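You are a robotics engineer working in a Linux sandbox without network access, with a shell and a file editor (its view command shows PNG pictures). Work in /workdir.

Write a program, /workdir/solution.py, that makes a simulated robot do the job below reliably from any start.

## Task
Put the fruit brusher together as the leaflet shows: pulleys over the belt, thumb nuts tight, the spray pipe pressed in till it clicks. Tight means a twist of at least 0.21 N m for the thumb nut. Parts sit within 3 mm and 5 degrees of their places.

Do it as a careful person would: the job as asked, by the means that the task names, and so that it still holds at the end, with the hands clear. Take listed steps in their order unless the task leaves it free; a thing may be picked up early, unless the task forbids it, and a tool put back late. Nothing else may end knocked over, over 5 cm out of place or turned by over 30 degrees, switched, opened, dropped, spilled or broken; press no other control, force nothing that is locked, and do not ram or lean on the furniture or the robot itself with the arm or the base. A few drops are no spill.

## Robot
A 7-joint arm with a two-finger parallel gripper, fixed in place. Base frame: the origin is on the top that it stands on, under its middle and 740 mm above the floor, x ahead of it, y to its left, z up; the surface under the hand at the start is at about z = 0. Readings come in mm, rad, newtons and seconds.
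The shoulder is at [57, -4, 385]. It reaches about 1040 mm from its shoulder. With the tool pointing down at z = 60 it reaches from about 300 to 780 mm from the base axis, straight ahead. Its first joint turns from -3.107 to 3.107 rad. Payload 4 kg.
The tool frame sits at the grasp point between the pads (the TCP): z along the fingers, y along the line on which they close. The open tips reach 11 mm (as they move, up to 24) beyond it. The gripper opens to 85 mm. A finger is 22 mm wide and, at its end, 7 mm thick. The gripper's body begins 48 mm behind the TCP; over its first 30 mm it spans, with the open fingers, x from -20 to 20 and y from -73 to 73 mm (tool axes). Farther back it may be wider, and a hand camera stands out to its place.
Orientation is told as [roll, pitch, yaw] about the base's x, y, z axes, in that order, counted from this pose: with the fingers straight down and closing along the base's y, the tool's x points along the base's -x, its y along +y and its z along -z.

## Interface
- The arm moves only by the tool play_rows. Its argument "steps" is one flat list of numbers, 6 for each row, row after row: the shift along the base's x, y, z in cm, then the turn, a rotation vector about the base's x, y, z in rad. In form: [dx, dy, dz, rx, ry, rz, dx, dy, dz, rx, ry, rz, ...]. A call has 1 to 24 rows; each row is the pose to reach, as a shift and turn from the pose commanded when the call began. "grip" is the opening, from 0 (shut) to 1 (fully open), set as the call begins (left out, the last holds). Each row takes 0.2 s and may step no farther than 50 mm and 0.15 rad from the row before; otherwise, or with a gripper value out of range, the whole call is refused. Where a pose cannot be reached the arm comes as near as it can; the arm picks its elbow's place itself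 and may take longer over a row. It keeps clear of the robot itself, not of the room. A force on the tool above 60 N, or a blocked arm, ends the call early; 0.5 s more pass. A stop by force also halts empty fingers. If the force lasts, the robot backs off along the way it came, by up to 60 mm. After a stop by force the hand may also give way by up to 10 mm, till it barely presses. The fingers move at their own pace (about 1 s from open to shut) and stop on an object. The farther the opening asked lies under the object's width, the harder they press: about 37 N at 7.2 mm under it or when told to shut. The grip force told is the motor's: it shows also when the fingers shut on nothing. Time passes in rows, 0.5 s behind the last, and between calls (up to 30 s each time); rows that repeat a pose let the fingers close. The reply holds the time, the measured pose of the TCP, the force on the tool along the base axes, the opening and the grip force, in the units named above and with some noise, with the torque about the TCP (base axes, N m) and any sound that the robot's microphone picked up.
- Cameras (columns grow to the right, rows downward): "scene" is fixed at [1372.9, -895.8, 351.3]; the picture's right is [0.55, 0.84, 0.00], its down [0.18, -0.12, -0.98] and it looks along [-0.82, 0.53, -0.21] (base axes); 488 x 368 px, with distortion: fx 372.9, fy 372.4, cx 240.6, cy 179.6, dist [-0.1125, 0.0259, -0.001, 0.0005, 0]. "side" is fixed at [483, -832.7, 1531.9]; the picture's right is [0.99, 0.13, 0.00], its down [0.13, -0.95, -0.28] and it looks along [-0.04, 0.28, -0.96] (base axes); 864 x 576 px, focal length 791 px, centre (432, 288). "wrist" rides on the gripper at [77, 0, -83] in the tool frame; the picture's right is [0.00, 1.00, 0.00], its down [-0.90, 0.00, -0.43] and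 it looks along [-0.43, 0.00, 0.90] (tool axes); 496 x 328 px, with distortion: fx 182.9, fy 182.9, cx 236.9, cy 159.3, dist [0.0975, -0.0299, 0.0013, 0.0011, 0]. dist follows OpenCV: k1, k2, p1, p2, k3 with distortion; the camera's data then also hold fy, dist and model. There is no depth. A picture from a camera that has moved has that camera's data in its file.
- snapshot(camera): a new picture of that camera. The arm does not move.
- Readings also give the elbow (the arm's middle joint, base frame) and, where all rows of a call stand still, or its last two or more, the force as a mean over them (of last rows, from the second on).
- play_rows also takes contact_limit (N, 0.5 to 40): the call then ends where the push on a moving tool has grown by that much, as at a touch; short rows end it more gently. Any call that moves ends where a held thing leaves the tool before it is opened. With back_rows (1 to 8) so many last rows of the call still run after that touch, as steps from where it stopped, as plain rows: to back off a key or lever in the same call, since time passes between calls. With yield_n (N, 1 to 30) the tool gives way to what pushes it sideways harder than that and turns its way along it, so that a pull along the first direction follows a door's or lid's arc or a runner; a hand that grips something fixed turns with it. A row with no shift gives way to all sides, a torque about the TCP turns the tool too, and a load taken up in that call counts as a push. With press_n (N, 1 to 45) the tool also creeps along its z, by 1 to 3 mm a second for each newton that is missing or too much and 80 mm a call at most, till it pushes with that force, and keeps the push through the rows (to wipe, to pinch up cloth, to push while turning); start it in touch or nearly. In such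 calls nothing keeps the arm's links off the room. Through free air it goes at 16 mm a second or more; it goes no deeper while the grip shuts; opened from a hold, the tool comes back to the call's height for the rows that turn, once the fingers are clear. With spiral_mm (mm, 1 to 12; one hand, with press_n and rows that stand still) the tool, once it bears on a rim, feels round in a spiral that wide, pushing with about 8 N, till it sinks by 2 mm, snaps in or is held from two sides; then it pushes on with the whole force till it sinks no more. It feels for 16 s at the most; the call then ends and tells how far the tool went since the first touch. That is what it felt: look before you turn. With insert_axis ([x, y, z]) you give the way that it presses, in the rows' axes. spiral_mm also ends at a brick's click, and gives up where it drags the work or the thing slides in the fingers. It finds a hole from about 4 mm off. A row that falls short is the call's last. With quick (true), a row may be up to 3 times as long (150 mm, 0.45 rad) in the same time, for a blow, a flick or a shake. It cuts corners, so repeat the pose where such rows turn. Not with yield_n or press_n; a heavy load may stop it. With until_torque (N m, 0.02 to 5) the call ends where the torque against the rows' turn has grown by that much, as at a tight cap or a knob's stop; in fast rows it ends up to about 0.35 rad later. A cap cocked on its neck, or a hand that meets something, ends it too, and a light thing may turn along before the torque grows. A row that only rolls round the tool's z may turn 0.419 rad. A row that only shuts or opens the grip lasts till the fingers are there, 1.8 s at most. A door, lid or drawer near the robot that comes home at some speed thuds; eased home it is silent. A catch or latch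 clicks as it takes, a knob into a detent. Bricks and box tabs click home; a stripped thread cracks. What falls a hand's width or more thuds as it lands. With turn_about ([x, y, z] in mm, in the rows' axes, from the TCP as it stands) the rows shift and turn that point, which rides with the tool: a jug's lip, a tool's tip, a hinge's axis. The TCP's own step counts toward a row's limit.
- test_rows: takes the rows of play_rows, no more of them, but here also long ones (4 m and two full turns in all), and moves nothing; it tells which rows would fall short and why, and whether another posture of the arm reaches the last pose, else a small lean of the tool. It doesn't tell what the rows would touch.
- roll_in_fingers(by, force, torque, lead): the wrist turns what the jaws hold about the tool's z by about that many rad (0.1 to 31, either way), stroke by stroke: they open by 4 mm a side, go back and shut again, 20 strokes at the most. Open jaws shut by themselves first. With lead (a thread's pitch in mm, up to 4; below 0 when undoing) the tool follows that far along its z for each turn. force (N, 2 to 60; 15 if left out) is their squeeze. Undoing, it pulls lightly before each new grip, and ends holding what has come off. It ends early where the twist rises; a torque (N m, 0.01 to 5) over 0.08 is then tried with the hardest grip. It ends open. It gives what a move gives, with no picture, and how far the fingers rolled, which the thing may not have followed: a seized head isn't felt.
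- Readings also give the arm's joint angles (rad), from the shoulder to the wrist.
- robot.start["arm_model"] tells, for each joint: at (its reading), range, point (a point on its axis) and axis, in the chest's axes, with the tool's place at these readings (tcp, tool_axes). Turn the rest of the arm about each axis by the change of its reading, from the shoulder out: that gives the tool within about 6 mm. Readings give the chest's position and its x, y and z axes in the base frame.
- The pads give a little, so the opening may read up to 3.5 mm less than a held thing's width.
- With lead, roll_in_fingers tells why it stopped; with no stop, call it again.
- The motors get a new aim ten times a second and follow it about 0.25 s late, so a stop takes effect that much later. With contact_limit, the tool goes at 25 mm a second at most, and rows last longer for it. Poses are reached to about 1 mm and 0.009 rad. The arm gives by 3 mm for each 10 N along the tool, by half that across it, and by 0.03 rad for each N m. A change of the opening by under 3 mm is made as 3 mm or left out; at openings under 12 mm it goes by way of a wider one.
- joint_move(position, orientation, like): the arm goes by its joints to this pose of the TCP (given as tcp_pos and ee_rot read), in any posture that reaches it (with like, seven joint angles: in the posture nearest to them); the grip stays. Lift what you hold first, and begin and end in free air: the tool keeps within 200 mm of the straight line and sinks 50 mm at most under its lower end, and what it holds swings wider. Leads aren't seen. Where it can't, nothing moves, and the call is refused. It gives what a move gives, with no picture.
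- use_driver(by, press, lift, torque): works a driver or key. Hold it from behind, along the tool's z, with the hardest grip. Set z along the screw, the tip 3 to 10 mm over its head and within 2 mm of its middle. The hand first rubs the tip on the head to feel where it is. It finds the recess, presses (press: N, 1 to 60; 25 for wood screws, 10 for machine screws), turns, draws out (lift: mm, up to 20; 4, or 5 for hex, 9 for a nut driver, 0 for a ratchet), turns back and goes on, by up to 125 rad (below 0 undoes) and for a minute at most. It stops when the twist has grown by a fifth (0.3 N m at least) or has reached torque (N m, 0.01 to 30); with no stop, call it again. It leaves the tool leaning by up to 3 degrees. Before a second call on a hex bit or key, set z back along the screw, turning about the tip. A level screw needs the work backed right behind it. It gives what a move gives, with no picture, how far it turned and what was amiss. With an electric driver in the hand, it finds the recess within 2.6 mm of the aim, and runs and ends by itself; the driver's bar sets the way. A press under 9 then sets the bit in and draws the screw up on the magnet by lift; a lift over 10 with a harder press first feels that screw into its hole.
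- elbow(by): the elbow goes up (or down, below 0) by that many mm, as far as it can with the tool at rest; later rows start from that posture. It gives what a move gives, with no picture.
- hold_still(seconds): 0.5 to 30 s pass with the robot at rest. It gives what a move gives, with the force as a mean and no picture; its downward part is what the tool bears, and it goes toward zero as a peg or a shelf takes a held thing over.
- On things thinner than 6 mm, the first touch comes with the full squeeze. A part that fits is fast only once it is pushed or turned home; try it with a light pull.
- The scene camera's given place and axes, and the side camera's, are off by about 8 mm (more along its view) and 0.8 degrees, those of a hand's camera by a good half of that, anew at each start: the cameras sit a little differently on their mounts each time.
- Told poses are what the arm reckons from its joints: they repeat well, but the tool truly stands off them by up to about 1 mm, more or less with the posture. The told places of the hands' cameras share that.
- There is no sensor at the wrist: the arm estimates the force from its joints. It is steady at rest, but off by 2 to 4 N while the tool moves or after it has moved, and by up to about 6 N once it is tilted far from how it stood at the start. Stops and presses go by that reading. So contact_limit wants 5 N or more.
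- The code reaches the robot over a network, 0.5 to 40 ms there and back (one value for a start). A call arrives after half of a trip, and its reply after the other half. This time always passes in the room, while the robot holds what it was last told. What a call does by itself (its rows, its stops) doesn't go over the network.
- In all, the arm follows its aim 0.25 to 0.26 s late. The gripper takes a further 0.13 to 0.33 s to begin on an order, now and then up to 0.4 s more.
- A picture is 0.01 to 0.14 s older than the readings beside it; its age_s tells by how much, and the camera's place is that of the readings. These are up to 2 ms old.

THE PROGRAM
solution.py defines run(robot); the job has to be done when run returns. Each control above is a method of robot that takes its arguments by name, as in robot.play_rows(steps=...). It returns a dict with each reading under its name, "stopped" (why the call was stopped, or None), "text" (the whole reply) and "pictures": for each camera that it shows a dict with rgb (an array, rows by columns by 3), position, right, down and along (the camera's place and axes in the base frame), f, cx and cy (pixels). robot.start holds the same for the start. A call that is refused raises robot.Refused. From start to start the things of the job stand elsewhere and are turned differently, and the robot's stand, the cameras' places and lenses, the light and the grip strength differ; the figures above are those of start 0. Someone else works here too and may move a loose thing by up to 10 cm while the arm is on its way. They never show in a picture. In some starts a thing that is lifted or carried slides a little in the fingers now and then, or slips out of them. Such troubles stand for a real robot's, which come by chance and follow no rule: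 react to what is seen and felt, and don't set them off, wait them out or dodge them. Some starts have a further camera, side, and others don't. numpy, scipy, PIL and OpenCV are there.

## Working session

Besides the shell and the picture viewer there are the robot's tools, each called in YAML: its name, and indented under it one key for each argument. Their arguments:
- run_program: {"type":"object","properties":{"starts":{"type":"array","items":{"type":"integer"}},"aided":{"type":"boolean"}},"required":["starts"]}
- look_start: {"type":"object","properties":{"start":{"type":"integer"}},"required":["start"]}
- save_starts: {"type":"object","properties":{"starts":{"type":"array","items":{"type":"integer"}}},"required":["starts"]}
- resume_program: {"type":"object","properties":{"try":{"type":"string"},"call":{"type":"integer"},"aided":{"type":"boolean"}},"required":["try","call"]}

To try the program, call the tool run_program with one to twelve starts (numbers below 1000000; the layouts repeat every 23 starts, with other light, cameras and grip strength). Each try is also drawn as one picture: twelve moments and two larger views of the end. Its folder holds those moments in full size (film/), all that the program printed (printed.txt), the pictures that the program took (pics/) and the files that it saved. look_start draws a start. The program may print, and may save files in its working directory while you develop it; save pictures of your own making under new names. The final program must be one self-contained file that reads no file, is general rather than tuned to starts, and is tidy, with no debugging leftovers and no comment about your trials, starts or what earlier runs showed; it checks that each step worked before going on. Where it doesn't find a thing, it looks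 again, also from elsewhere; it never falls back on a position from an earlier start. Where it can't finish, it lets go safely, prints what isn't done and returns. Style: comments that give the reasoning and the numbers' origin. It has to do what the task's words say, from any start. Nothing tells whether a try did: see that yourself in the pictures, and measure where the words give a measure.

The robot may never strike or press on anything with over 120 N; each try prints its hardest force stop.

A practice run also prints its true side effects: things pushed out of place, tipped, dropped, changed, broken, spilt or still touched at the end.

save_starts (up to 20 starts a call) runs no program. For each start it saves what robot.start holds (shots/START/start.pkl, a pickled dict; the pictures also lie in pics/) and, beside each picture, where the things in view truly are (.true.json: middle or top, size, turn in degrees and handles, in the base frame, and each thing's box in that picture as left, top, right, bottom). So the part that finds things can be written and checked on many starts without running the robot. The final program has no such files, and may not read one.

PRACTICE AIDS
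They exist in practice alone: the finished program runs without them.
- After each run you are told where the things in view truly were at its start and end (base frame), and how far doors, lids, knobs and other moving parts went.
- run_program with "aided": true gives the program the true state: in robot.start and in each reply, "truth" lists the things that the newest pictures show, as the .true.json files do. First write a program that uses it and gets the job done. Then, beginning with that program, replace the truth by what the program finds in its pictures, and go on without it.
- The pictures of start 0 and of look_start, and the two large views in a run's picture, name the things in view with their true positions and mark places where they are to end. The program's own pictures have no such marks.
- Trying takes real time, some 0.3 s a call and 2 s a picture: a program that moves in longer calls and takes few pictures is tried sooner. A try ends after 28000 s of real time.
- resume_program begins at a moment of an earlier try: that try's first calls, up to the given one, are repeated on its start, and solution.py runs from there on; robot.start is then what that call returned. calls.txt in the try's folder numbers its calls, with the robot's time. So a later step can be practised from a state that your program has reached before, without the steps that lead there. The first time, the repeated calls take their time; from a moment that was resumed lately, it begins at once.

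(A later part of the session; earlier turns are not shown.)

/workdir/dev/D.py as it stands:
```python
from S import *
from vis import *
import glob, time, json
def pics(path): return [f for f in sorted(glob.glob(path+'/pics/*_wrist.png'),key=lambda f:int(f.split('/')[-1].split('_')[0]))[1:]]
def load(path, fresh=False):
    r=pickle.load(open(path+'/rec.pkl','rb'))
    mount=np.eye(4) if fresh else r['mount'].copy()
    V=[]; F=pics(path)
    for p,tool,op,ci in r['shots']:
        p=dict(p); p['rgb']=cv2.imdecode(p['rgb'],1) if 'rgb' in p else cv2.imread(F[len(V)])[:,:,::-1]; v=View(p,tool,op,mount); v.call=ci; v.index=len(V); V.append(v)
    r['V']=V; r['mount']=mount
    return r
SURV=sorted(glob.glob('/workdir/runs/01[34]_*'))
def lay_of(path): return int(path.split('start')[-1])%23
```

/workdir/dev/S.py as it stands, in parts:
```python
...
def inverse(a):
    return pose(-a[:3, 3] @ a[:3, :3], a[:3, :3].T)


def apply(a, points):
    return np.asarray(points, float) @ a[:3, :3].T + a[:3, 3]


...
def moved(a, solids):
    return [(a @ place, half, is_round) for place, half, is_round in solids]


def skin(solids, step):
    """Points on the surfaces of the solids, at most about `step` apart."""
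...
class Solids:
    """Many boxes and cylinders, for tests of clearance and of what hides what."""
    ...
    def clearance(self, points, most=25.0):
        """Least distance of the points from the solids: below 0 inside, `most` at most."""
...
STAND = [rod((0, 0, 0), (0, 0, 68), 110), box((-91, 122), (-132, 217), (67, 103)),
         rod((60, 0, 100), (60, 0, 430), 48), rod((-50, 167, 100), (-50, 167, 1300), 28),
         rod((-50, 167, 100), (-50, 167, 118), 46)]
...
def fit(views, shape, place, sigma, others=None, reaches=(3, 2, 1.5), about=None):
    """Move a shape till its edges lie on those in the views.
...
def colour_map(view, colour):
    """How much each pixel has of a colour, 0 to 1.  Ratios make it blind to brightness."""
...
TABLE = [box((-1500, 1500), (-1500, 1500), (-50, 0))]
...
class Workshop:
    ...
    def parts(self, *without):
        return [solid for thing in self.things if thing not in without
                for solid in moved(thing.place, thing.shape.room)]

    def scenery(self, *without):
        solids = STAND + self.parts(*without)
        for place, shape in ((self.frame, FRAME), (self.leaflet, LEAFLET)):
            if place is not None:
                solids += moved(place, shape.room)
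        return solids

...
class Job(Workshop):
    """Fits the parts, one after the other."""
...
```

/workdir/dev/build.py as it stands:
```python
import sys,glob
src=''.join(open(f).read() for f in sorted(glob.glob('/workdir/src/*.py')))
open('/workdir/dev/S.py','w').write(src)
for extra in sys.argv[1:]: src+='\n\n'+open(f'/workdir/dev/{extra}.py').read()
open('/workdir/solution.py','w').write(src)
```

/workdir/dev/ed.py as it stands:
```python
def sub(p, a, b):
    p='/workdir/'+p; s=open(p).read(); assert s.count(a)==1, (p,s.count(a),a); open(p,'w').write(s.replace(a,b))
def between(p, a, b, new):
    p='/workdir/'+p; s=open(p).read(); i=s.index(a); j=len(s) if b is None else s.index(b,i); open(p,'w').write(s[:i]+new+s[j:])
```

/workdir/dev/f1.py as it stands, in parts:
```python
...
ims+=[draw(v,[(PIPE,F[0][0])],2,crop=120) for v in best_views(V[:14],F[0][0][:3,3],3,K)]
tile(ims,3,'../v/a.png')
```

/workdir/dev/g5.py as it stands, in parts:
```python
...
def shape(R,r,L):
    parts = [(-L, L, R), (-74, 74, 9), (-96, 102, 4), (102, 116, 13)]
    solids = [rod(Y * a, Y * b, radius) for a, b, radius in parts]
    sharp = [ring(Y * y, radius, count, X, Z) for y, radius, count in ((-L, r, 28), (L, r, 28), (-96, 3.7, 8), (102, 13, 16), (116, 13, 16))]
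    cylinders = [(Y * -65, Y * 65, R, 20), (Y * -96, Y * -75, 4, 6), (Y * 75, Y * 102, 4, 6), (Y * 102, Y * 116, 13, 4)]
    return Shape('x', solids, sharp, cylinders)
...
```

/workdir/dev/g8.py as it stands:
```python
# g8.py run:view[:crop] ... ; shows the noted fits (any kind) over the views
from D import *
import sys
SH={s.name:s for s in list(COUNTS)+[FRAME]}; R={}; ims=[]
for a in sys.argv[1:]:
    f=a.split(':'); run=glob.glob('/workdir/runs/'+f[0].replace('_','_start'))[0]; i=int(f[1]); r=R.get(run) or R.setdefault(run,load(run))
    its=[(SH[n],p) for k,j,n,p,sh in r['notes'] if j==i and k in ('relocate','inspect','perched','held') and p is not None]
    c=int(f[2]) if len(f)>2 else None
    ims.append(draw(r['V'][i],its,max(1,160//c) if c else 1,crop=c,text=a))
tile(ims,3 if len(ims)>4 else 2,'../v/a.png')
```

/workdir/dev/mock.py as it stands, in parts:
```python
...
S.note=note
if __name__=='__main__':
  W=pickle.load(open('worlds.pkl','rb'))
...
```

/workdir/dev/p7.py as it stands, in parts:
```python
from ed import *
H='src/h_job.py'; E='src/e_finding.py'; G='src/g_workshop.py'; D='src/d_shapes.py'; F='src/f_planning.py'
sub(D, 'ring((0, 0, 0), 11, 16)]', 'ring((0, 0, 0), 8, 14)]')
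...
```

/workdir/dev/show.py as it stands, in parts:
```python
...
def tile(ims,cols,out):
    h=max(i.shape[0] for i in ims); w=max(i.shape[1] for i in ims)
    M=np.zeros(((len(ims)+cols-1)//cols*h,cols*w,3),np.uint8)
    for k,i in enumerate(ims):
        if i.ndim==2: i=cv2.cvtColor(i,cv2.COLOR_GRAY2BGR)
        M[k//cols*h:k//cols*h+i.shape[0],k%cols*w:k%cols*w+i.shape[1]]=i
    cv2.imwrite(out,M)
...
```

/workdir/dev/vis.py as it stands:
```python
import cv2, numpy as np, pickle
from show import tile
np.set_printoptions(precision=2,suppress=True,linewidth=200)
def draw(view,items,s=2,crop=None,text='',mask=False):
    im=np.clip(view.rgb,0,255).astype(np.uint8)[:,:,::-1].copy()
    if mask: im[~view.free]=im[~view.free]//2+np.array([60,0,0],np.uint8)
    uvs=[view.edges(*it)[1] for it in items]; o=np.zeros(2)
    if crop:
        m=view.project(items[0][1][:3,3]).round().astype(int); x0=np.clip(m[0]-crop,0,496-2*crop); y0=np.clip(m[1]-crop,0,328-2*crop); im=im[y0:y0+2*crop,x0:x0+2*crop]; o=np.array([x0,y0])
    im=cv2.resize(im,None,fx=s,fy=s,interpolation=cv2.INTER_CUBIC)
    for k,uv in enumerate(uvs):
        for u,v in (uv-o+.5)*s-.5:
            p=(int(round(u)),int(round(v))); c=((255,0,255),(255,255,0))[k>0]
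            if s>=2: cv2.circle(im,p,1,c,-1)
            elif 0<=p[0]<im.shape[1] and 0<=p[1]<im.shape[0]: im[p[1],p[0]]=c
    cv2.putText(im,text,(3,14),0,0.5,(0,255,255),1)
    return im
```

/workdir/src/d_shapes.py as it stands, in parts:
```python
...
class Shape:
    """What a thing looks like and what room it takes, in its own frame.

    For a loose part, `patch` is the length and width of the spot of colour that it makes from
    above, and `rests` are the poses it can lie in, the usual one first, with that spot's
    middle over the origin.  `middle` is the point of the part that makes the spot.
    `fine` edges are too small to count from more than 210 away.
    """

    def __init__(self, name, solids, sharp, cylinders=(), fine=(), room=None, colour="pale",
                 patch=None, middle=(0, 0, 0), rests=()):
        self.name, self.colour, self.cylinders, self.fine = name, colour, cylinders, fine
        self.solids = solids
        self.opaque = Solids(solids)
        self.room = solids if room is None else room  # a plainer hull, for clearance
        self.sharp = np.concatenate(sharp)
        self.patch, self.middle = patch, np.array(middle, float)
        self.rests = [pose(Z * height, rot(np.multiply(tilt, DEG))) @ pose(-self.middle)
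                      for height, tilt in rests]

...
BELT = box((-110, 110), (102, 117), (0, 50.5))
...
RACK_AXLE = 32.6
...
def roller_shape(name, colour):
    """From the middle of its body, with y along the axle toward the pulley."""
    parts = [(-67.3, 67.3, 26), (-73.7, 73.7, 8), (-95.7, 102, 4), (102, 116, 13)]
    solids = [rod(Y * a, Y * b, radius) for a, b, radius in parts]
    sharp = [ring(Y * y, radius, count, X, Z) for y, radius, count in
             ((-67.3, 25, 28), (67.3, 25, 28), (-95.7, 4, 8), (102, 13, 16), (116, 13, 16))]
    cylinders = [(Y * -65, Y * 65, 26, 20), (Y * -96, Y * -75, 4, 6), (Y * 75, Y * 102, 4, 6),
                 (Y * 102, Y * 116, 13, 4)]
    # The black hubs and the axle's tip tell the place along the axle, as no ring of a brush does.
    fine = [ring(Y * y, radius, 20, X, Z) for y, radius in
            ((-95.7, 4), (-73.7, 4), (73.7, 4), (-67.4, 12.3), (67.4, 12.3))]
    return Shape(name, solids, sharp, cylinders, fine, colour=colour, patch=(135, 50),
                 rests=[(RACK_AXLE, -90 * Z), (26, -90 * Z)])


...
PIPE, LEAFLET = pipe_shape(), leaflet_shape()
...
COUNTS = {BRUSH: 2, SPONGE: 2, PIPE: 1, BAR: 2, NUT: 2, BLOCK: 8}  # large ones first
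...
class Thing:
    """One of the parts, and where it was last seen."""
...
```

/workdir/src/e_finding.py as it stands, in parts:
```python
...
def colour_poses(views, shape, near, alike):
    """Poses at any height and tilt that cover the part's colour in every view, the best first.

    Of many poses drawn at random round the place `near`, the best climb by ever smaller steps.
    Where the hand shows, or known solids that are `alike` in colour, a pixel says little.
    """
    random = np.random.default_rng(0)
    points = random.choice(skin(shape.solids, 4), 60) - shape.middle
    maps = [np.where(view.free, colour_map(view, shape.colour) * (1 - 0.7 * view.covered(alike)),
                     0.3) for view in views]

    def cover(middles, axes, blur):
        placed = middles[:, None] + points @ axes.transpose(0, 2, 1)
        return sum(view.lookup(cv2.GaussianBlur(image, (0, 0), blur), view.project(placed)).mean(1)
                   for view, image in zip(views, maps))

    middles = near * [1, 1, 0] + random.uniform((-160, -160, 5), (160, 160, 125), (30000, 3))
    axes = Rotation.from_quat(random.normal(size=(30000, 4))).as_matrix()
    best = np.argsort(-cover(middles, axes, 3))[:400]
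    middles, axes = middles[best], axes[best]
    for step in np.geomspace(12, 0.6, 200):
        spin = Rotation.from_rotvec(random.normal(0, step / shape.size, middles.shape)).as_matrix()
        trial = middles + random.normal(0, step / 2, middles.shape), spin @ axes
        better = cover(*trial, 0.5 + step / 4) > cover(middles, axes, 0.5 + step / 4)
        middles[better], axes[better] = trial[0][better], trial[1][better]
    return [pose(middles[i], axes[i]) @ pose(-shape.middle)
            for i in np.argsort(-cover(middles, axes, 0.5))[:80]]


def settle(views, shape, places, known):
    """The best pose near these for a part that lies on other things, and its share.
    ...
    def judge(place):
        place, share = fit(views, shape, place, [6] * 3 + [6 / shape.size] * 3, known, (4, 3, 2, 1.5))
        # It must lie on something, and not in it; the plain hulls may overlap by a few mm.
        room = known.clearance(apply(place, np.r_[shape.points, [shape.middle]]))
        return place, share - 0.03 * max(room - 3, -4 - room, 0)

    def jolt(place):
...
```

run_program:
  starts: [311,317,319,308,321,302,303,306]
  aided: true

```text
start 311: the program ran to its end; ended at 532 s after 348 calls; force stops 0; side effects: none; picture: runs/020_start311/film.png
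truly, at the start (base frame, mm): bearing block middle [199.0, 425.0, 15.0], turned -153.0 degrees; bearing block middle [248.0, 295.0, 15.0], turned -175.0 degrees; bearing block middle [127.0, 433.0, 15.0], turned 0.0 degrees; bearing block middle [201.0, 286.0, 15.0], turned 143.0 degrees; bearing block middle [-31.0, 425.0, 15.0], turned 164.0 degrees; bearing block middle [152.0, 119.0, 15.0], turned 150.0 degrees; bearing block middle [417.0, 477.0, 15.0], turned 86.0 degrees; bearing block middle [-30.0, 240.0, 15.0], turned 18.0 degrees; brush roller middle [727.0, 284.0, 33.0], turned 178.0 degrees; brush roller middle [883.0, 278.0, 33.0], turned 178.0 degrees; sponge roller middle [650.0, 287.0, 33.0], turned 178.0 degrees; sponge roller middle [805.0, 281.0, 33.0], turned 178.0 degrees; clamp bar middle [446.0, 545.0, 8.0], turned 165.0 degrees; clamp bar middle [206.0, 488.0, 8.0], turned -177.0 degrees; thumb nut middle [676.0, 472.0, 12.0], turned 124.0 degrees; thumb nut middle [592.0, 481.0, 12.0], turned -67.0 degrees
truly, at the end (base frame, mm): bearing block middle [353.0, 249.0, 60.0], turned -180.0 degrees; bearing block middle [469.0, 250.0, 60.0], turned 180.0 degrees; bearing block middle [411.0, 250.0, 60.0], turned 0.0 degrees; bearing block middle [527.0, 250.0, 60.0], turned 0.0 degrees; bearing block middle [527.0, 420.0, 60.0], turned -180.0 degrees; bearing block middle [81.0, 154.0, 15.0], turned 151.0 degrees; bearing block middle [470.0, 419.0, 60.0], turned 0.0 degrees; bearing block middle [411.0, 420.0, 60.0], turned 180.0 degrees; brush roller middle [727.0, 284.0, 33.0], turned 178.0 degrees; brush roller middle [883.0, 278.0, 33.0], turned 178.0 degrees; sponge roller middle [650.0, 287.0, 33.0], turned 178.0 degrees; sponge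 roller middle [805.0, 281.0, 33.0], turned 178.0 degrees; clamp bar middle [446.0, 545.0, 8.0], turned 165.0 degrees; clamp bar middle [206.0, 488.0, 8.0], turned -177.0 degrees; thumb nut middle [676.0, 472.0, 12.0], turned 124.0 degrees; thumb nut middle [592.0, 481.0, 12.0], turned -67.0 degrees
Stopped: no bearing block can be found and reached
Not fitted: brush roller (2 of 2), sponge roller (2 of 2), spray pipe (1 of 1), clamp bar (2 of 2), thumb nut (2 of 2), bearing block (1 of 8)

start 317: the program ran to its end; ended at 1018 s after 521 calls; force stops 0; side effects: brusher nut on the floor; picture: runs/020_start317/film.png
truly, at the start (base frame, mm): bearing block middle [756.0, -280.0, 15.0], turned 142.0 degrees; bearing block middle [936.0, -399.0, 15.0], turned -11.0 degrees; bearing block middle [613.0, -73.0, 15.0], turned 156.0 degrees; bearing block middle [563.0, -68.0, 15.0], turned 38.0 degrees; bearing block middle [664.0, -146.0, 15.0], turned 3.0 degrees; bearing block middle [756.0, -330.0, 15.0], turned -57.0 degrees; bearing block middle [742.0, -222.0, 15.0], turned -41.0 degrees; bearing block middle [459.0, -79.0, 15.0], turned 91.0 degrees; brush roller middle [154.0, -253.0, 33.0], turned 4.0 degrees; brush roller middle [-2.0, -263.0, 33.0], turned 4.0 degrees; sponge roller middle [232.0, -248.0, 33.0], turned 4.0 degrees; sponge roller middle [76.0, -258.0, 33.0], turned 4.0 degrees; clamp bar middle [406.0, -453.0, 8.0], turned 4.0 degrees; clamp bar middle [633.0, -358.0, 8.0], turned 71.0 degrees; thumb nut middle [492.0, -395.0, 12.0], turned 140.0 degrees; thumb nut middle [135.0, -453.0, 12.0], turned 68.0 degrees
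truly, at the end (base frame, mm): bearing block middle [489.0, -320.0, 60.0], turned 180.0 degrees; bearing block middle [373.0, -320.0, 60.0], turned 0.0 degrees; bearing block middle [431.0, -150.0, 60.0], turned -180.0 degrees; bearing block middle [489.0, -150.0, 60.0], turned 0.0 degrees; bearing block middle [373.0, -150.0, 60.0], turned 0.0 degrees; bearing block middle [431.0, -320.0, 60.0], turned 0.0 degrees; bearing block middle [547.0, -320.0, 60.0], turned 1.0 degrees; bearing block middle [547.0, -150.0, 60.0], turned -180.0 degrees; brush roller middle [373.0, -226.0, 65.0], turned 0.0 degrees; brush roller middle [430.0, -225.0, 65.0], turned 0.0 degrees; sponge roller middle [547.0, -225.0, 65.0], turned 0.0 degrees; sponge roller middle [489.0, -225.0, 65.0], turned 0.0 degrees; clamp bar middle [460.0, -150.0, 83.0], turned -1.0 degrees; clamp bar middle [460.0, -320.0, 83.0], turned 180.0 degrees; thumb nut middle [460.0, -320.0, 102.0], turned 122.0 degrees; thumb nut middle [27.0, -699.0, -725.0], turned 107.0 degrees
Stopped: no thumb nut can be found and reached
Not fitted: spray pipe (1 of 1), thumb nut (1 of 2)

start 319: the program ran to its end; ended at 1396 s after 589 calls; force stops 0; side effects: none; picture: runs/020_start319/film.png
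truly, at the start (base frame, mm): bearing block middle [637.0, -68.0, 15.0], turned 37.0 degrees; bearing block middle [602.0, 245.0, 15.0], turned -125.0 degrees; bearing block middle [719.0, 287.0, 15.0], turned 49.0 degrees; bearing block middle [559.0, 400.0, 15.0], turned -4.0 degrees; bearing block middle [839.0, 441.0, 15.0], turned 17.0 degrees; bearing block middle [710.0, 222.0, 15.0], turned 141.0 degrees; bearing block middle [650.0, 233.0, 15.0], turned 67.0 degrees; bearing block middle [610.0, 305.0, 15.0], turned -30.0 degrees; brush roller middle [220.0, -122.0, 33.0], turned 67.0 degrees; brush roller middle [159.0, -266.0, 33.0], turned 67.0 degrees; sponge roller middle [251.0, -51.0, 33.0], turned 67.0 degrees; sponge roller middle [190.0, -194.0, 33.0], turned 67.0 degrees; clamp bar middle [621.0, -16.0, 8.0], turned 47.0 degrees; clamp bar middle [822.0, 136.0, 8.0], turned 25.0 degrees; thumb nut middle [479.0, -209.0, 12.0], turned 93.0 degrees; thumb nut middle [374.0, -253.0, 12.0], turned -173.0 degrees
truly, at the end (base frame, mm): bearing block middle [493.0, 210.0, 60.0], turned 46.0 degrees; bearing block middle [451.0, 169.0, 60.0], turned -135.0 degrees; bearing block middle [572.0, 49.0, 60.0], turned 46.0 degrees; bearing block middle [531.0, 8.0, 60.0], turned -135.0 degrees; bearing block middle [490.0, -33.0, 60.0], turned 45.0 degrees; bearing block middle [614.0, 90.0, 60.0], turned -134.0 degrees; bearing block middle [370.0, 86.0, 60.0], turned 45.0 degrees; bearing block middle [411.0, 128.0, 60.0], turned 45.0 degrees; brush roller middle [424.0, 33.0, 65.0], turned 45.0 degrees; brush roller middle [464.0, 76.0, 65.0], turned 45.0 degrees; sponge roller middle [504.0, 116.0, 65.0], turned 45.0 degrees; sponge roller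 middle [546.0, 157.0, 65.0], turned 46.0 degrees; clamp bar middle [432.0, 148.0, 83.0], turned 45.0 degrees; clamp bar middle [551.0, 29.0, 83.0], turned 45.0 degrees; thumb nut middle [552.0, 28.0, 102.0], turned 81.0 degrees; thumb nut middle [431.0, 148.0, 102.0], turned -56.0 degrees
The fruit brusher is put together.

start 308: the program ran to its end; ended at 1193 s after 470 calls; force stops 0; side effects: none; picture: runs/020_start308/film.png
truly, at the start (base frame, mm): bearing block middle [412.0, 434.0, 15.0], turned -180.0 degrees; bearing block middle [168.0, 317.0, 15.0], turned -97.0 degrees; bearing block middle [-88.0, 421.0, 15.0], turned -147.0 degrees; bearing block middle [221.0, 339.0, 15.0], turned 159.0 degrees; bearing block middle [219.0, 206.0, 15.0], turned -114.0 degrees; bearing block middle [223.0, 149.0, 15.0], turned 178.0 degrees; bearing block middle [124.0, 333.0, 15.0], turned 117.0 degrees; bearing block middle [55.0, 328.0, 15.0], turned -47.0 degrees; brush roller middle [706.0, 265.0, 33.0], turned -165.0 degrees; brush roller middle [857.0, 305.0, 33.0], turned -165.0 degrees; sponge roller middle [630.0, 245.0, 33.0], turned -165.0 degrees; sponge roller middle [781.0, 285.0, 33.0], turned -165.0 degrees; clamp bar middle [490.0, 526.0, 8.0], turned 4.0 degrees; clamp bar middle [196.0, 487.0, 8.0], turned -173.0 degrees; thumb nut middle [427.0, 106.0, 12.0], turned -161.0 degrees; thumb nut middle [587.0, 455.0, 12.0], turned -56.0 degrees
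truly, at the end (base frame, mm): bearing block middle [361.0, 370.0, 60.0], turned 180.0 degrees; bearing block middle [361.0, 200.0, 60.0], turned 180.0 degrees; bearing block middle [419.0, 370.0, 60.0], turned 0.0 degrees; bearing block middle [477.0, 370.0, 60.0], turned 180.0 degrees; bearing block middle [303.0, 370.0, 60.0], turned 0.0 degrees; bearing block middle [477.0, 199.0, 60.0], turned -180.0 degrees; bearing block middle [303.0, 200.0, 60.0], turned 0.0 degrees; bearing block middle [419.0, 200.0, 60.0], turned 180.0 degrees; brush roller middle [419.0, 274.0, 65.0], turned 0.0 degrees; brush roller middle [478.0, 273.0, 65.0], turned -180.0 degrees; sponge roller middle [361.0, 275.0, 65.0], turned 180.0 degrees; sponge roller middle [302.0, 275.0, 65.0], turned -180.0 degrees; clamp bar middle [390.0, 200.0, 83.0], turned 0.0 degrees; clamp bar middle [390.0, 370.0, 83.0], turned -180.0 degrees; thumb nut middle [390.0, 370.0, 102.0], turned -138.0 degrees; thumb nut middle [390.0, 200.0, 102.0], turned 178.0 degrees
The fruit brusher is put together.

start 321: the program ran to its end; ended at 829 s after 535 calls; force stops 0; side effects: none; picture: runs/020_start321/film.png
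truly, at the start (base frame, mm): bearing block middle [440.0, 241.0, 15.0], turned -178.0 degrees; bearing block middle [642.0, 142.0, 15.0], turned 16.0 degrees; bearing block middle [581.0, 110.0, 15.0], turned -171.0 degrees; bearing block middle [556.0, 320.0, 15.0], turned -25.0 degrees; bearing block middle [490.0, 261.0, 15.0], turned -155.0 degrees; bearing block middle [672.0, 107.0, 15.0], turned -122.0 degrees; bearing block middle [399.0, 211.0, 15.0], turned -108.0 degrees; bearing block middle [331.0, 157.0, 15.0], turned -23.0 degrees; brush roller middle [178.0, -180.0, 33.0], turned 40.0 degrees; brush roller middle [59.0, -281.0, 33.0], turned 40.0 degrees; sponge roller middle [238.0, -130.0, 33.0], turned 40.0 degrees; sponge roller middle [118.0, -231.0, 33.0], turned 40.0 degrees; clamp bar middle [555.0, -84.0, 8.0], turned 62.0 degrees; clamp bar middle [821.0, 332.0, 8.0], turned 160.0 degrees; thumb nut middle [629.0, -121.0, 12.0], turned -74.0 degrees; thumb nut middle [325.0, -375.0, 12.0], turned -89.0 degrees
truly, at the end (base frame, mm): bearing block middle [299.0, 16.0, 60.0], turned -135.0 degrees; bearing block middle [461.0, -63.0, 60.0], turned 45.0 degrees; bearing block middle [542.0, 19.0, 60.0], turned -135.0 degrees; bearing block middle [501.0, -22.0, 60.0], turned 45.0 degrees; bearing block middle [341.0, 57.0, 60.0], turned -135.0 degrees; bearing block middle [419.0, -104.0, 60.0], turned -135.0 degrees; bearing block middle [381.0, 98.0, 60.0], turned -135.0 degrees; bearing block middle [422.0, 139.0, 60.0], turned 43.0 degrees; brush roller middle [353.0, -37.0, 65.0], turned 45.0 degrees; brush roller middle [393.0, 5.0, 65.0], turned 45.0 degrees; sponge roller middle [434.0, 45.0, 65.0], turned 45.0 degrees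; sponge roller middle [474.0, 85.0, 72.0], turned 22.0 degrees; clamp bar middle [555.0, -84.0, 8.0], turned 62.0 degrees; clamp bar middle [821.0, 332.0, 8.0], turned 160.0 degrees; thumb nut middle [629.0, -121.0, 12.0], turned -74.0 degrees; thumb nut middle [325.0, -375.0, 12.0], turned -89.0 degrees
Stopped: no sponge roller can be found and reached
Not fitted: sponge roller (1 of 2), spray pipe (1 of 1), clamp bar (2 of 2), thumb nut (2 of 2)

start 302: the program ran to its end; ended at 1550 s after 657 calls; force stops 0; side effects: none; picture: runs/020_start302/film.png
truly, at the start (base frame, mm): bearing block middle [497.0, 273.0, 15.0], turned 65.0 degrees; bearing block middle [648.0, 206.0, 15.0], turned -19.0 degrees; bearing block middle [735.0, 232.0, 15.0], turned -16.0 degrees; bearing block middle [596.0, -110.0, 15.0], turned -99.0 degrees; bearing block middle [582.0, 349.0, 15.0], turned -116.0 degrees; bearing block middle [600.0, 273.0, 15.0], turned 20.0 degrees; bearing block middle [743.0, 172.0, 15.0], turned 138.0 degrees; bearing block middle [644.0, 103.0, 15.0], turned 170.0 degrees; brush roller middle [219.0, -182.0, 33.0], turned 63.0 degrees; brush roller middle [148.0, -320.0, 33.0], turned 63.0 degrees; sponge roller middle [255.0, -113.0, 33.0], turned 63.0 degrees; sponge roller middle [183.0, -251.0, 33.0], turned 63.0 degrees; clamp bar middle [668.0, -128.0, 8.0], turned -139.0 degrees; clamp bar middle [761.0, 78.0, 8.0], turned 43.0 degrees; thumb nut middle [339.0, 145.0, 12.0], turned 172.0 degrees; thumb nut middle [483.0, -256.0, 12.0], turned -63.0 degrees
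truly, at the end (base frame, mm): bearing block middle [493.0, 140.0, 60.0], turned 45.0 degrees; bearing block middle [613.0, 19.0, 60.0], turned 45.0 degrees; bearing block middle [530.0, -63.0, 60.0], turned 45.0 degrees; bearing block middle [452.0, 98.0, 60.0], turned 45.0 degrees; bearing block middle [490.0, -104.0, 60.0], turned 45.0 degrees; bearing block middle [370.0, 17.0, 60.0], turned 45.0 degrees; bearing block middle [572.0, -22.0, 60.0], turned -135.0 degrees; bearing block middle [411.0, 58.0, 60.0], turned -135.0 degrees; brush roller middle [423.0, -36.0, 65.0], turned 45.0 degrees; brush roller middle [463.0, 4.0, 65.0], turned 45.0 degrees; sponge roller middle [505.0, 46.0, 65.0], turned 44.0 degrees; sponge roller middle [546.0, 86.0, 65.0], turned 45.0 degrees; clamp bar middle [432.0, 78.0, 83.0], turned -135.0 degrees; clamp bar middle [553.0, -43.0, 83.0], turned 45.0 degrees; thumb nut middle [552.0, -43.0, 102.0], turned 132.0 degrees; thumb nut middle [431.0, 78.0, 102.0], turned 45.0 degrees
Stopped: no spray pipe can be found and reached
Not fitted: spray pipe (1 of 1)

start 303: the program ran to its end; ended at 718 s after 483 calls; force stops 0; side effects: none; picture: runs/020_start303/film.png
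truly, at the start (base frame, mm): bearing block middle [634.0, 285.0, 15.0], turned 119.0 degrees; bearing block middle [780.0, 224.0, 15.0], turned -152.0 degrees; bearing block middle [715.0, 284.0, 15.0], turned 18.0 degrees; bearing block middle [720.0, 17.0, 15.0], turned 54.0 degrees; bearing block middle [439.0, 297.0, 15.0], turned 131.0 degrees; bearing block middle [851.0, 144.0, 15.0], turned 110.0 degrees; bearing block middle [681.0, 229.0, 15.0], turned 153.0 degrees; bearing block middle [603.0, 326.0, 15.0], turned 75.0 degrees; brush roller middle [283.0, -113.0, 33.0], turned 51.0 degrees; brush roller middle [184.0, -234.0, 33.0], turned 51.0 degrees; sponge roller middle [333.0, -53.0, 33.0], turned 51.0 degrees; sponge roller middle [233.0, -174.0, 33.0], turned 51.0 degrees; clamp bar middle [542.0, -65.0, 8.0], turned -136.0 degrees; clamp bar middle [743.0, 116.0, 8.0], turned 43.0 degrees; thumb nut middle [520.0, -175.0, 12.0], turned 130.0 degrees; thumb nut middle [411.0, -214.0, 12.0], turned 55.0 degrees
truly, at the end (base frame, mm): bearing block middle [531.0, 8.0, 60.0], turned 46.0 degrees; bearing block middle [572.0, 49.0, 60.0], turned -135.0 degrees; bearing block middle [614.0, 90.0, 60.0], turned 45.0 degrees; bearing block middle [410.0, 128.0, 60.0], turned 46.0 degrees; bearing block middle [492.0, 210.0, 60.0], turned -135.0 degrees; bearing block middle [491.0, -33.0, 60.0], turned -135.0 degrees; bearing block middle [370.0, 87.0, 60.0], turned -135.0 degrees; bearing block middle [451.0, 169.0, 60.0], turned 45.0 degrees; brush roller middle [424.0, 33.0, 65.0], turned 45.0 degrees; brush roller middle [464.0, 75.0, 65.0], turned 45.0 degrees; sponge roller middle [554.0, 190.0, 58.0], turned -118.0 degrees; sponge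 roller middle [504.0, 115.0, 65.0], turned -135.0 degrees; clamp bar middle [542.0, -65.0, 8.0], turned -136.0 degrees; clamp bar middle [743.0, 116.0, 8.0], turned 43.0 degrees; thumb nut middle [520.0, -175.0, 12.0], turned 130.0 degrees; thumb nut middle [411.0, -214.0, 12.0], turned 55.0 degrees
Stopped: no sponge roller can be found and reached
Not fitted: sponge roller (1 of 2), spray pipe (1 of 1), clamp bar (2 of 2), thumb nut (2 of 2)

start 306: the program ran to its end; ended at 653 s after 453 calls; force stops 0; side effects: none; picture: runs/020_start306/film.png
truly, at the start (base frame, mm): bearing block middle [735.0, 220.0, 15.0], turned -176.0 degrees; bearing block middle [775.0, 33.0, 15.0], turned 157.0 degrees; bearing block middle [655.0, 368.0, 15.0], turned 15.0 degrees; bearing block middle [503.0, 380.0, 15.0], turned 58.0 degrees; bearing block middle [717.0, 471.0, 15.0], turned -26.0 degrees; bearing block middle [729.0, 374.0, 15.0], turned 168.0 degrees; bearing block middle [426.0, 276.0, 15.0], turned 143.0 degrees; bearing block middle [630.0, 297.0, 15.0], turned 109.0 degrees; brush roller middle [379.0, -93.0, 33.0], turned 40.0 degrees; brush roller middle [260.0, -194.0, 33.0], turned 40.0 degrees; sponge roller middle [438.0, -43.0, 33.0], turned 40.0 degrees; sponge roller middle [320.0, -144.0, 33.0], turned 40.0 degrees; clamp bar middle [637.0, 27.0, 8.0], turned 48.0 degrees; clamp bar middle [848.0, 181.0, 8.0], turned 32.0 degrees; thumb nut middle [394.0, -289.0, 12.0], turned 78.0 degrees; thumb nut middle [546.0, -162.0, 12.0], turned 171.0 degrees
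truly, at the end (base frame, mm): bearing block middle [602.0, 78.0, 60.0], turned -134.0 degrees; bearing block middle [684.0, 161.0, 60.0], turned -135.0 degrees; bearing block middle [440.0, 158.0, 60.0], turned 45.0 degrees; bearing block middle [523.0, 240.0, 60.0], turned 45.0 degrees; bearing block middle [561.0, 38.0, 60.0], turned 45.0 degrees; bearing block middle [643.0, 120.0, 60.0], turned -135.0 degrees; bearing block middle [564.0, 281.0, 60.0], turned -135.0 degrees; bearing block middle [481.0, 199.0, 60.0], turned 45.0 degrees; brush roller middle [379.0, -93.0, 33.0], turned 40.0 degrees; brush roller middle [260.0, -194.0, 33.0], turned 40.0 degrees; sponge roller middle [552.0, 129.0, 95.0], turned -37.0 degrees; sponge roller middle [617.0, 228.0, 65.0], turned 45.0 degrees; clamp bar middle [637.0, 27.0, 8.0], turned 48.0 degrees; clamp bar middle [848.0, 181.0, 8.0], turned 32.0 degrees; thumb nut middle [394.0, -289.0, 12.0], turned 78.0 degrees; thumb nut middle [546.0, -162.0, 12.0], turned 171.0 degrees
Stopped: no sponge roller can be found and reached
Not fitted: brush roller (2 of 2), sponge roller (1 of 2), spray pipe (1 of 1), clamp bar (2 of 2), thumb nut (2 of 2)
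```

```bash
cd /workdir/runs; for s in 311 317 321; do echo == $s; grep -n "FORCED\|perched\|SETBACK\|SLIDE\|table\|STOP\|END\|DROP" 020_start$s/log.txt | cut -c1-170 | head -24; done
```

```text
== 311
20:133s c76 v24 FORCED DROP bearing block [ 51.3  55.2 137.3  -0.1  -0.   12.3]
22:137s c79 v24 SETBACK forced
35:191s c110 v31    STOP stopped in row 4: it sank and bears again, or is held from two sides; the commanded pose is now the measured o [353.  249.2  81.5] [0.7, 0.4, 0.4
53:241s c141 v38 PLAN bearing block at [151.5 118.7  14.8] up 1 r159 lean 39>39 w28/51 skew to ('table', array([199.8, 304.4,   0. ])) q3 0.2
55:247s c144 v39 SETBACK a bearing block is not where it was
57:259s c151 v42 PLAN bearing block at [-29.2 240.5  15. ] up 1 r263 lean 26>26 w28/46  to ('table', array([169.8, 334.4,   0. ])) q3 0.6
68:319s c183 v48 SETBACK no bearing block can be found and reached
71:367s c224 v68 PLAN bearing block at [274.8  17.8  15. ] up 1 r214 lean 39>39 w19/42 skew to ('table', array([259.8, 274.5,   0. ])) q3 -0.3
73:373s c227 v69 SETBACK a bearing block is not where it was
75:393s c236 v72 SETBACK no bearing block can be found and reached
77:418s c258 v82 SETBACK no bearing block can be found and reached
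79:474s c302 v103 SETBACK no bearing block can be found and reached
83:531s c348 v125 END Not fitted: brush roller (2 of 2), sponge roller (2 of 2), spray pipe (1 of 1), clamp bar (2 of 2), thumb nut (2 of 2), bearing block (1 of 8)
== 317
8:68s c45 v20 SETBACK a bearing block is not where it was
14:104s c64 v24    STOP stopped in row 4: it sank and bears again, or is held from two sides; the commanded pose is now the measured o [ 544.7 -150.9   84.6] [-0.6, 1.4, 
28:136s c85 v29    STOP stopped in row 4: it sank and bears again, or is held from two sides; the commanded pose is now the measured o [ 488.5 -149.    81.9] [0.0, 0.7, 2
55:221s c139 v40 FORCED DROP bearing block [  29.   -85.2   86.4   -0.1    0.2 -179.8]
56:224s c142 v40 SETBACK forced
57:240s c150 v43   perched bearing block 0.87 [ 28.7 -84.9  44.8   0.8   0.9  -0.8]
65:264s c164 v46 PLAN bearing block at [ 935.5 -397.6   15.4] up 1 r949 lean 58>58 w19/37  to ('table', array([ 700. , -173.9,    0. ])) q3 -0.3
74:314s c192 v51    STOP stopped in row 4: it sank and bears again, or is held from two sides; the commanded pose is now the measured o [ 372.1 -319.5   82.3] [0.7, 1.3, 
80:334s c198 v53 SETBACK a brush roller lies otherwise than planned
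83:365s c206 v54 FORCED DROP roller [-86.8   0.1  90.3   0.1  -0.    0.1]
84:367s c209 v54    DROP [ 376.4 -235.4  114.5] 0.0 {'grip': 0.0} stopped in row 1: the held thing left the tool; the commanded pose is now the measured one
85:367s c209 v54 SETBACK stopped in row 1: the held thing left the tool; the commanded pose is now the measured one
86:385s c217 v57   perched brush roller 0.89 [-86.7  -0.5  64.2  -0.1  -0.   -0.1]
89:413s c220 v58 SETBACK a brush roller lies otherwise than planned
113:509s c271 v68 FORCED DROP clamp bar [  0.   84.4 142.4  -0.   -0.2  -0.1]
114:512s c274 v68 SETBACK forced
116:527s c283 v72   perched clamp bar 0.94 [-0.1 83.4 75.5 -6.   0.1 -0.6]
126:569s c306 v76 FORCED DROP thumb nut [ -9.9 -94.8 138.8  -0.    0.4 178.3]
128:573s c309 v76 SETBACK forced
129:586s c317 v79   perched thumb nut 0.97 [  35.5 -164.6   -2.4   -2.1  -12.9  -96.8]
130:601s c321 v79 SETBACK no thumb nut can be found and reached
139:837s c360 v92 SETBACK no thumb nut can be found and reached
140:882s c401 v111 SETBACK no thumb nut can be found and reached
141:927s c441 v130 SETBACK no thumb nut can be found and reached
== 321
17:106s c66 v23    STOP stopped in row 4: it sank and bears again, or is held from two sides; the commanded pose is now the measured o [380.6  98.7  82.1] [-1.1, 0.0, 2.2
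23:123s c77 v25 FORCED DROP bearing block [ 77.7 100.4 136.5   0.2  -0.2 156.7]
24:127s c80 v25 SETBACK forced
43:191s c123 v35    DROP [560.2 152.5 148.6] 0.0 {} stopped in row 6: the held thing left the tool; the commanded pose is now the measured one
44:191s c123 v35 SETBACK stopped in row 6: the held thing left the tool; the commanded pose is now the measured one
68:285s c173 v47 PLAN bearing block at [280.  150.    9.5] up 0 r267 lean 13>13 w30/48  to ('table', array([456.4, 247.4,   9.5])) q3 -0.2
72:308s c187 v50 PLAN bearing block at [442.6 251.6   9.6] up 0 r448 lean 26>64 w28/56 skew to ('table', array([463.2, 272.7,   0. ])) q3 -0.3
99:454s c248 v63 SETBACK a brush roller lies otherwise than planned
102:466s c255 v64    DROP [ 124.  -239.7   83.2] 39.6 {'contact_limit': 20} stopped in row 9: the held thing left the tool; the commanded pose is now the measured one
103:466s c255 v64 SETBACK stopped in row 9: the held thing left the tool; the commanded pose is now the measured one
106:503s c269 v67 FORCED DROP roller [ 87.4  -0.6 140.8   0.1  44.8  -0.2]
107:507s c272 v67 SETBACK forced
108:523s c280 v70   perched sponge roller 0.92 [84.2  0.  72.5 -4.4  0.  -2.2]
111:539s c285 v71 SETBACK a brush roller lies otherwise than planned
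121:638s c366 v105 SETBACK no sponge roller can be found and reached
122:686s c409 v125 SETBACK no sponge roller can be found and reached
123:733s c451 v145 SETBACK no sponge roller can be found and reached
124:780s c493 v165 SETBACK no sponge roller can be found and reached
125:827s c535 v185 END Not fitted: sponge roller (1 of 2), spray pipe (1 of 1), clamp bar (2 of 2), thumb nut (2 of 2)
```

```bash
cd /workdir/runs; for s in 302 303 306; do echo == $s; grep -n "FORCED\|perched\|SETBACK\|STOP\|END\|DROP" 020_start$s/log.txt | cut -c1-150 | head -24; done
```

```text
== 302
16:107s c65 v22    STOP stopped in row 4: it sank and bears again, or is held from two sides; the commanded pose is now the measured o [451.4  97.6  8
43:190s c119 v33 FORCED DROP bearing block [ 81.9 -57.5 112.5   0.   -0.    3.4]
45:194s c122 v33 SETBACK forced
46:209s c130 v36   perched bearing block 0.96 [ 81.9 -57.6  34.6 178.9   4.6   0.5]
59:266s c156 v41    STOP stopped in row 4: it sank and bears again, or is held from two sides; the commanded pose is now the measured o [528.  -65.6  
80:398s c209 v52 FORCED DROP roller [-35.4  -6.9 171.3  -0.9  -0.2   3.5]
81:402s c212 v52 SETBACK forced
82:416s c220 v55   perched sponge roller 0.49 [-40.7  -2.7  74.6  -7.8   1.7  -0.3]
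83:431s c224 v57   perched sponge roller 0.93 [-40.4  -0.1  78.7   0.9  94.4  -0.7]
125:649s c316 v76 FORCED DROP clamp bar [  86.6 -118.6  143.7    0.1    0.2  179.5]
127:653s c319 v76 SETBACK forced
145:908s c363 v85 FORCED DROP thumb nut [-44.5 -31.5 143.5  -0.2   0.1  73.7]
146:912s c366 v85 SETBACK forced
170:1246s c447 v101 FORCED DROP spray pipe [-134.2   -0.   186.7    0.1    0.1    0. ]
171:1249s c450 v101 SETBACK forced
174:1269s c461 v106   perched spray pipe 0.7 [-244.3    2.3   40.7  104.8    0.3 -146. ]
175:1283s c465 v108   perched spray pipe 0.68 [-243.8    2.3   42.4  -98.7   -0.6  149.6]
176:1301s c467 v108 SETBACK no spray pipe can be found and reached
179:1368s c513 v130 SETBACK no spray pipe can be found and reached
183:1431s c561 v153 SETBACK no spray pipe can be found and reached
186:1491s c608 v175 SETBACK no spray pipe can be found and reached
190:1548s c657 v198 END Not fitted: spray pipe (1 of 1)
== 303
20:123s c75 v24 FORCED DROP bearing block [-22.7  83.2 137.3   0.3   0.3 177.4]
22:127s c78 v24 SETBACK forced
36:185s c111 v32    STOP stopped in row 4: it sank and bears again, or is held from two sides; the commanded pose is now the measured o [368.3  86.4  
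99:440s c250 v61 FORCED DROP roller [ 31.8 -17.3 174.    3.1  28.6   1. ]
100:444s c253 v61 SETBACK forced
101:459s c261 v64   perched sponge roller 0.33 [ 116.6   22.6   65.7   88.6 -101.9  -25.8]
102:513s c301 v83 SETBACK no sponge roller can be found and reached
103:558s c341 v102 SETBACK no sponge roller can be found and reached
104:602s c381 v121 SETBACK no sponge roller can be found and reached
106:672s c443 v151 SETBACK no sponge roller can be found and reached
107:717s c483 v170 END Not fitted: sponge roller (1 of 2), spray pipe (1 of 1), clamp bar (2 of 2), thumb nut (2 of 2)
== 306
8:79s c48 v18    STOP stopped in row 4: it sank and bears again, or is held from two sides; the commanded pose is now the measured o [562.3 280.8  80.
21:106s c68 v23 SETBACK a bearing block is not where it was
27:139s c85 v27    STOP stopped in row 4: it sank and bears again, or is held from two sides; the commanded pose is now the measured o [480.5 199.   8
40:176s c110 v32 FORCED DROP bearing block [149.  -81.  112.9  -0.1   0.3 147.1]
42:180s c113 v32 SETBACK forced
88:381s c224 v56 FORCED DROP roller [-35.4 -32.3 174.7  -2.7 -26.2  -1.2]
89:385s c227 v56 SETBACK forced
90:401s c235 v59   perched sponge roller 0.31 [ -27.3  -10.1   81.6  116.9  -28.6 -108. ]
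92:455s c275 v78 SETBACK no sponge roller can be found and reached
93:499s c315 v97 SETBACK no sponge roller can be found and reached
95:543s c355 v116 SETBACK no sponge roller can be found and reached
97:611s c415 v145 SETBACK no sponge roller can be found and reached
98:652s c453 v163 END Not fitted: brush roller (2 of 2), sponge roller (1 of 2), spray pipe (1 of 1), clamp bar (2 of 2), thumb nut (2 of 2)
```

```bash
cd /workdir/dev; sed -n 53,57p ../runs/020_start311/log.txt | cut -c1-170; python g8.py 020_303:62:130 020_303:63:130 020_303:64:130 020_306:57:130 020_306:58:130 020_306:59:130 020_302:107:160 020_302:108:160 020_321:70:130
```

```text
241s c141 v38 PLAN bearing block at [151.5 118.7  14.8] up 1 r159 lean 39>39 w28/51 skew to ('table', array([199.8, 304.4,   0. ])) q3 0.2
247s c144 v39   reloc bearing block 0.19 [14.4 -2.6  0.2  0.  -0.  29.2]
247s c144 v39 SETBACK a bearing block is not where it was
259s c151 v42   reloc bearing block 0.53 [ -0.   -5.9  -9.  -75.9   0.   -0. ]
259s c151 v42 PLAN bearing block at [-29.2 240.5  15. ] up 1 r263 lean 26>26 w28/46  to ('table', array([169.8, 334.4,   0. ])) q3 0.6
```

View /workdir/v/a.png

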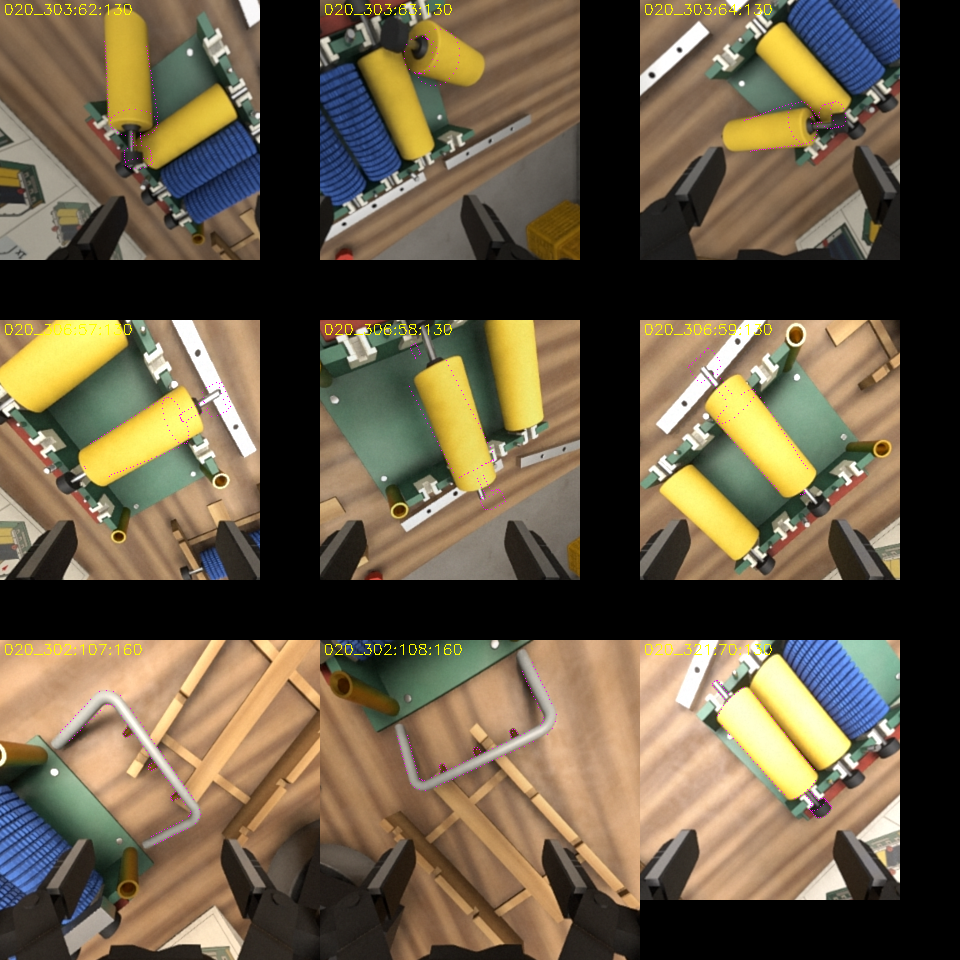

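```bash
cd /workdir/dev; cat > p10.py <<'E'
from ed import *
f='src/d_shapes.py'
sub(f,'''    middle over the origin.  `middle` is the point of the part that makes the spot.
''','''    middle over the origin.  `middle` is the point of the part that makes the spot, and
    `painted` the solids that have its colour, if not all do.
''')
sub(f,'''                 patch=None, middle=(0, 0, 0), rests=()):''','''                 painted=None, patch=None, middle=(0, 0, 0), rests=()):''')
sub(f,'''        self.solids = solids
''','''        self.solids, self.painted = solids, painted or solids
''')
sub(f,'''    return Shape(name, solids, sharp, cylinders, fine, colour=colour, patch=(135, 50),
                 rests=[(RACK_AXLE, -90 * Z), (26, -90 * Z)])''','''    return Shape(name, solids, sharp, cylinders, fine, colour=colour, painted=solids[:1],
                 patch=(135, 50), rests=[(RACK_AXLE, -90 * Z), (26, -90 * Z)])''')
f='src/e_finding.py'
sub(f,'random.choice(skin(shape.solids, 4), 60)','random.choice(skin(shape.painted, 4), 80)')
sub(f,'''        place, share = fit(views, shape, place, [6] * 3 + [6 / shape.size] * 3, known, (4, 3, 2, 1.5))
        # It must lie on something, and not in it; the plain hulls may overlap by a few mm.
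        room = known.clearance(apply(place, np.r_[shape.points, [shape.middle]]))
        return place, share - 0.03 * max(room - 3, -4 - room, 0)
''','''        sigma = [6] * 3 + [6 / shape.size] * 3
        place, share = fit(views, shape, place, sigma, known, (4, 3, 2, 1.5))
        # It must lie on something, and not in it; the plain hulls may overlap by a few mm.
        room = known.clearance(apply(place, shape.points))
        taken = known.clearance(apply(place, [shape.middle])) < -3
        return place, share - 0.03 * max(room - 3, -4 - room, 0) - taken
''')
E
python p10.py; python build.py; cat > f2.py <<'E'
# offline add_perched on recorded cases: f2.py run:index ...
from D import *
import sys
SH={s.name:s for s in COUNTS}
def world(run,k):
    r=load(glob.glob('/workdir/runs/'+run.replace('_','_start'))[0]); P=r['perch'][k]
    j=Job.__new__(Job); j.frame,j.leaflet,j.table,j.racked,j.stand=r['frame'],r['leaflet'],r['table'],P['racked'],P['stand']; j.things=[]
    for n,p,f in P['things']: t=Thing(SH[n],p); t.fitted=f; j.things.append(t)
    return r,P,j
if __name__=='__main__':
  ims=[]
  for a in sys.argv[1:]:
    run,k=a.split(':'); r,P,j=world(run,int(k)); shape=SH[P['name']]; views=[r['V'][i] for i in P['views']]
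    known = Solids(j.scenery() + j.holders + TABLE)
    alike = j.parts(*(t for t in j.things if t.shape.colour != shape.colour))+STAND + moved(j.leaflet, LEAFLET.solids) + moved(j.frame, [BELT])
    t=time.time(); C=colour_poses(views,shape,P['near'],alike); p,s=settle(views,shape,C,known); q=inverse(j.frame)@p
    print(a,shape.name,round(s,2),q[:3,3].round(1),q[:3,1].round(2),round(time.time()-t))
    ims+=[draw(v,[(shape,p)],2,crop=90) for v in views]
  tile(ims,3,'../v/a.png')
E
python f2.py 020_303:0 020_306:0 020_317:3 020_302:1
```

```text
020_303:0 sponge roller 0.82 [123.5  24.2  52.3] [-0.78  0.43  0.45] 8
020_306:0 sponge roller 0.33 [-27.2   4.1  79.2] [-0.02 -0.92 -0.4 ] 9
020_317:3 thumb nut 0.94 [  35.7 -164.8   -2.8] [-0.94  0.29 -0.17] 6
020_302:1 sponge roller 0.35 [-40.8  -4.   58.4] [-0.03 -0.9  -0.44] 8
```

```bash
cd /workdir/dev; cat > f3.py <<'E'
from f2 import *
ims=[]
for a in sys.argv[1:]:
    run,k=a.split(':'); r,P,j=world(run,int(k)); shape=SH[P['name']]; views=[r['V'][i] for i in P['views']]
    alike = j.parts(*(t for t in j.things if t.shape.colour != shape.colour))+STAND + moved(j.leaflet, LEAFLET.solids) + moved(j.frame, [BELT])
    C=colour_poses(views,shape,P['near'],alike)
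    for p in C[:80:10]: q=inverse(j.frame)@p; print(q[:3,3].round(),q[:3,1].round(2))
    ims+=[draw(v,[(shape,C[0])],2,crop=90) for v in views]
    ims+=[cv2.resize(cv2.cvtColor((colour_map(v,shape.colour)*255).astype(np.uint8),cv2.COLOR_GRAY2BGR),(360,240)) for v in views]
tile(ims,3,'../v/a.png')
E
python f3.py 020_306:0
```

```text
[-29.  14.  61.] [-0.09 -0.27  0.96]
[-27.  18.  22.] [-0.87 -0.05  0.49]
[-46.   9.  -1.] [ 0.23 -0.43 -0.87]
[-44.  14.  55.] [-0.18  0.16 -0.97]
[-45.  18.  43.] [-0.27  0.16 -0.95]
[-38.  16.  45.] [ 0.18  0.11 -0.98]
[-43.   7. -11.] [-0.14  0.44  0.89]
[-51.  28.  33.] [-0.17 -0.27  0.95]
```

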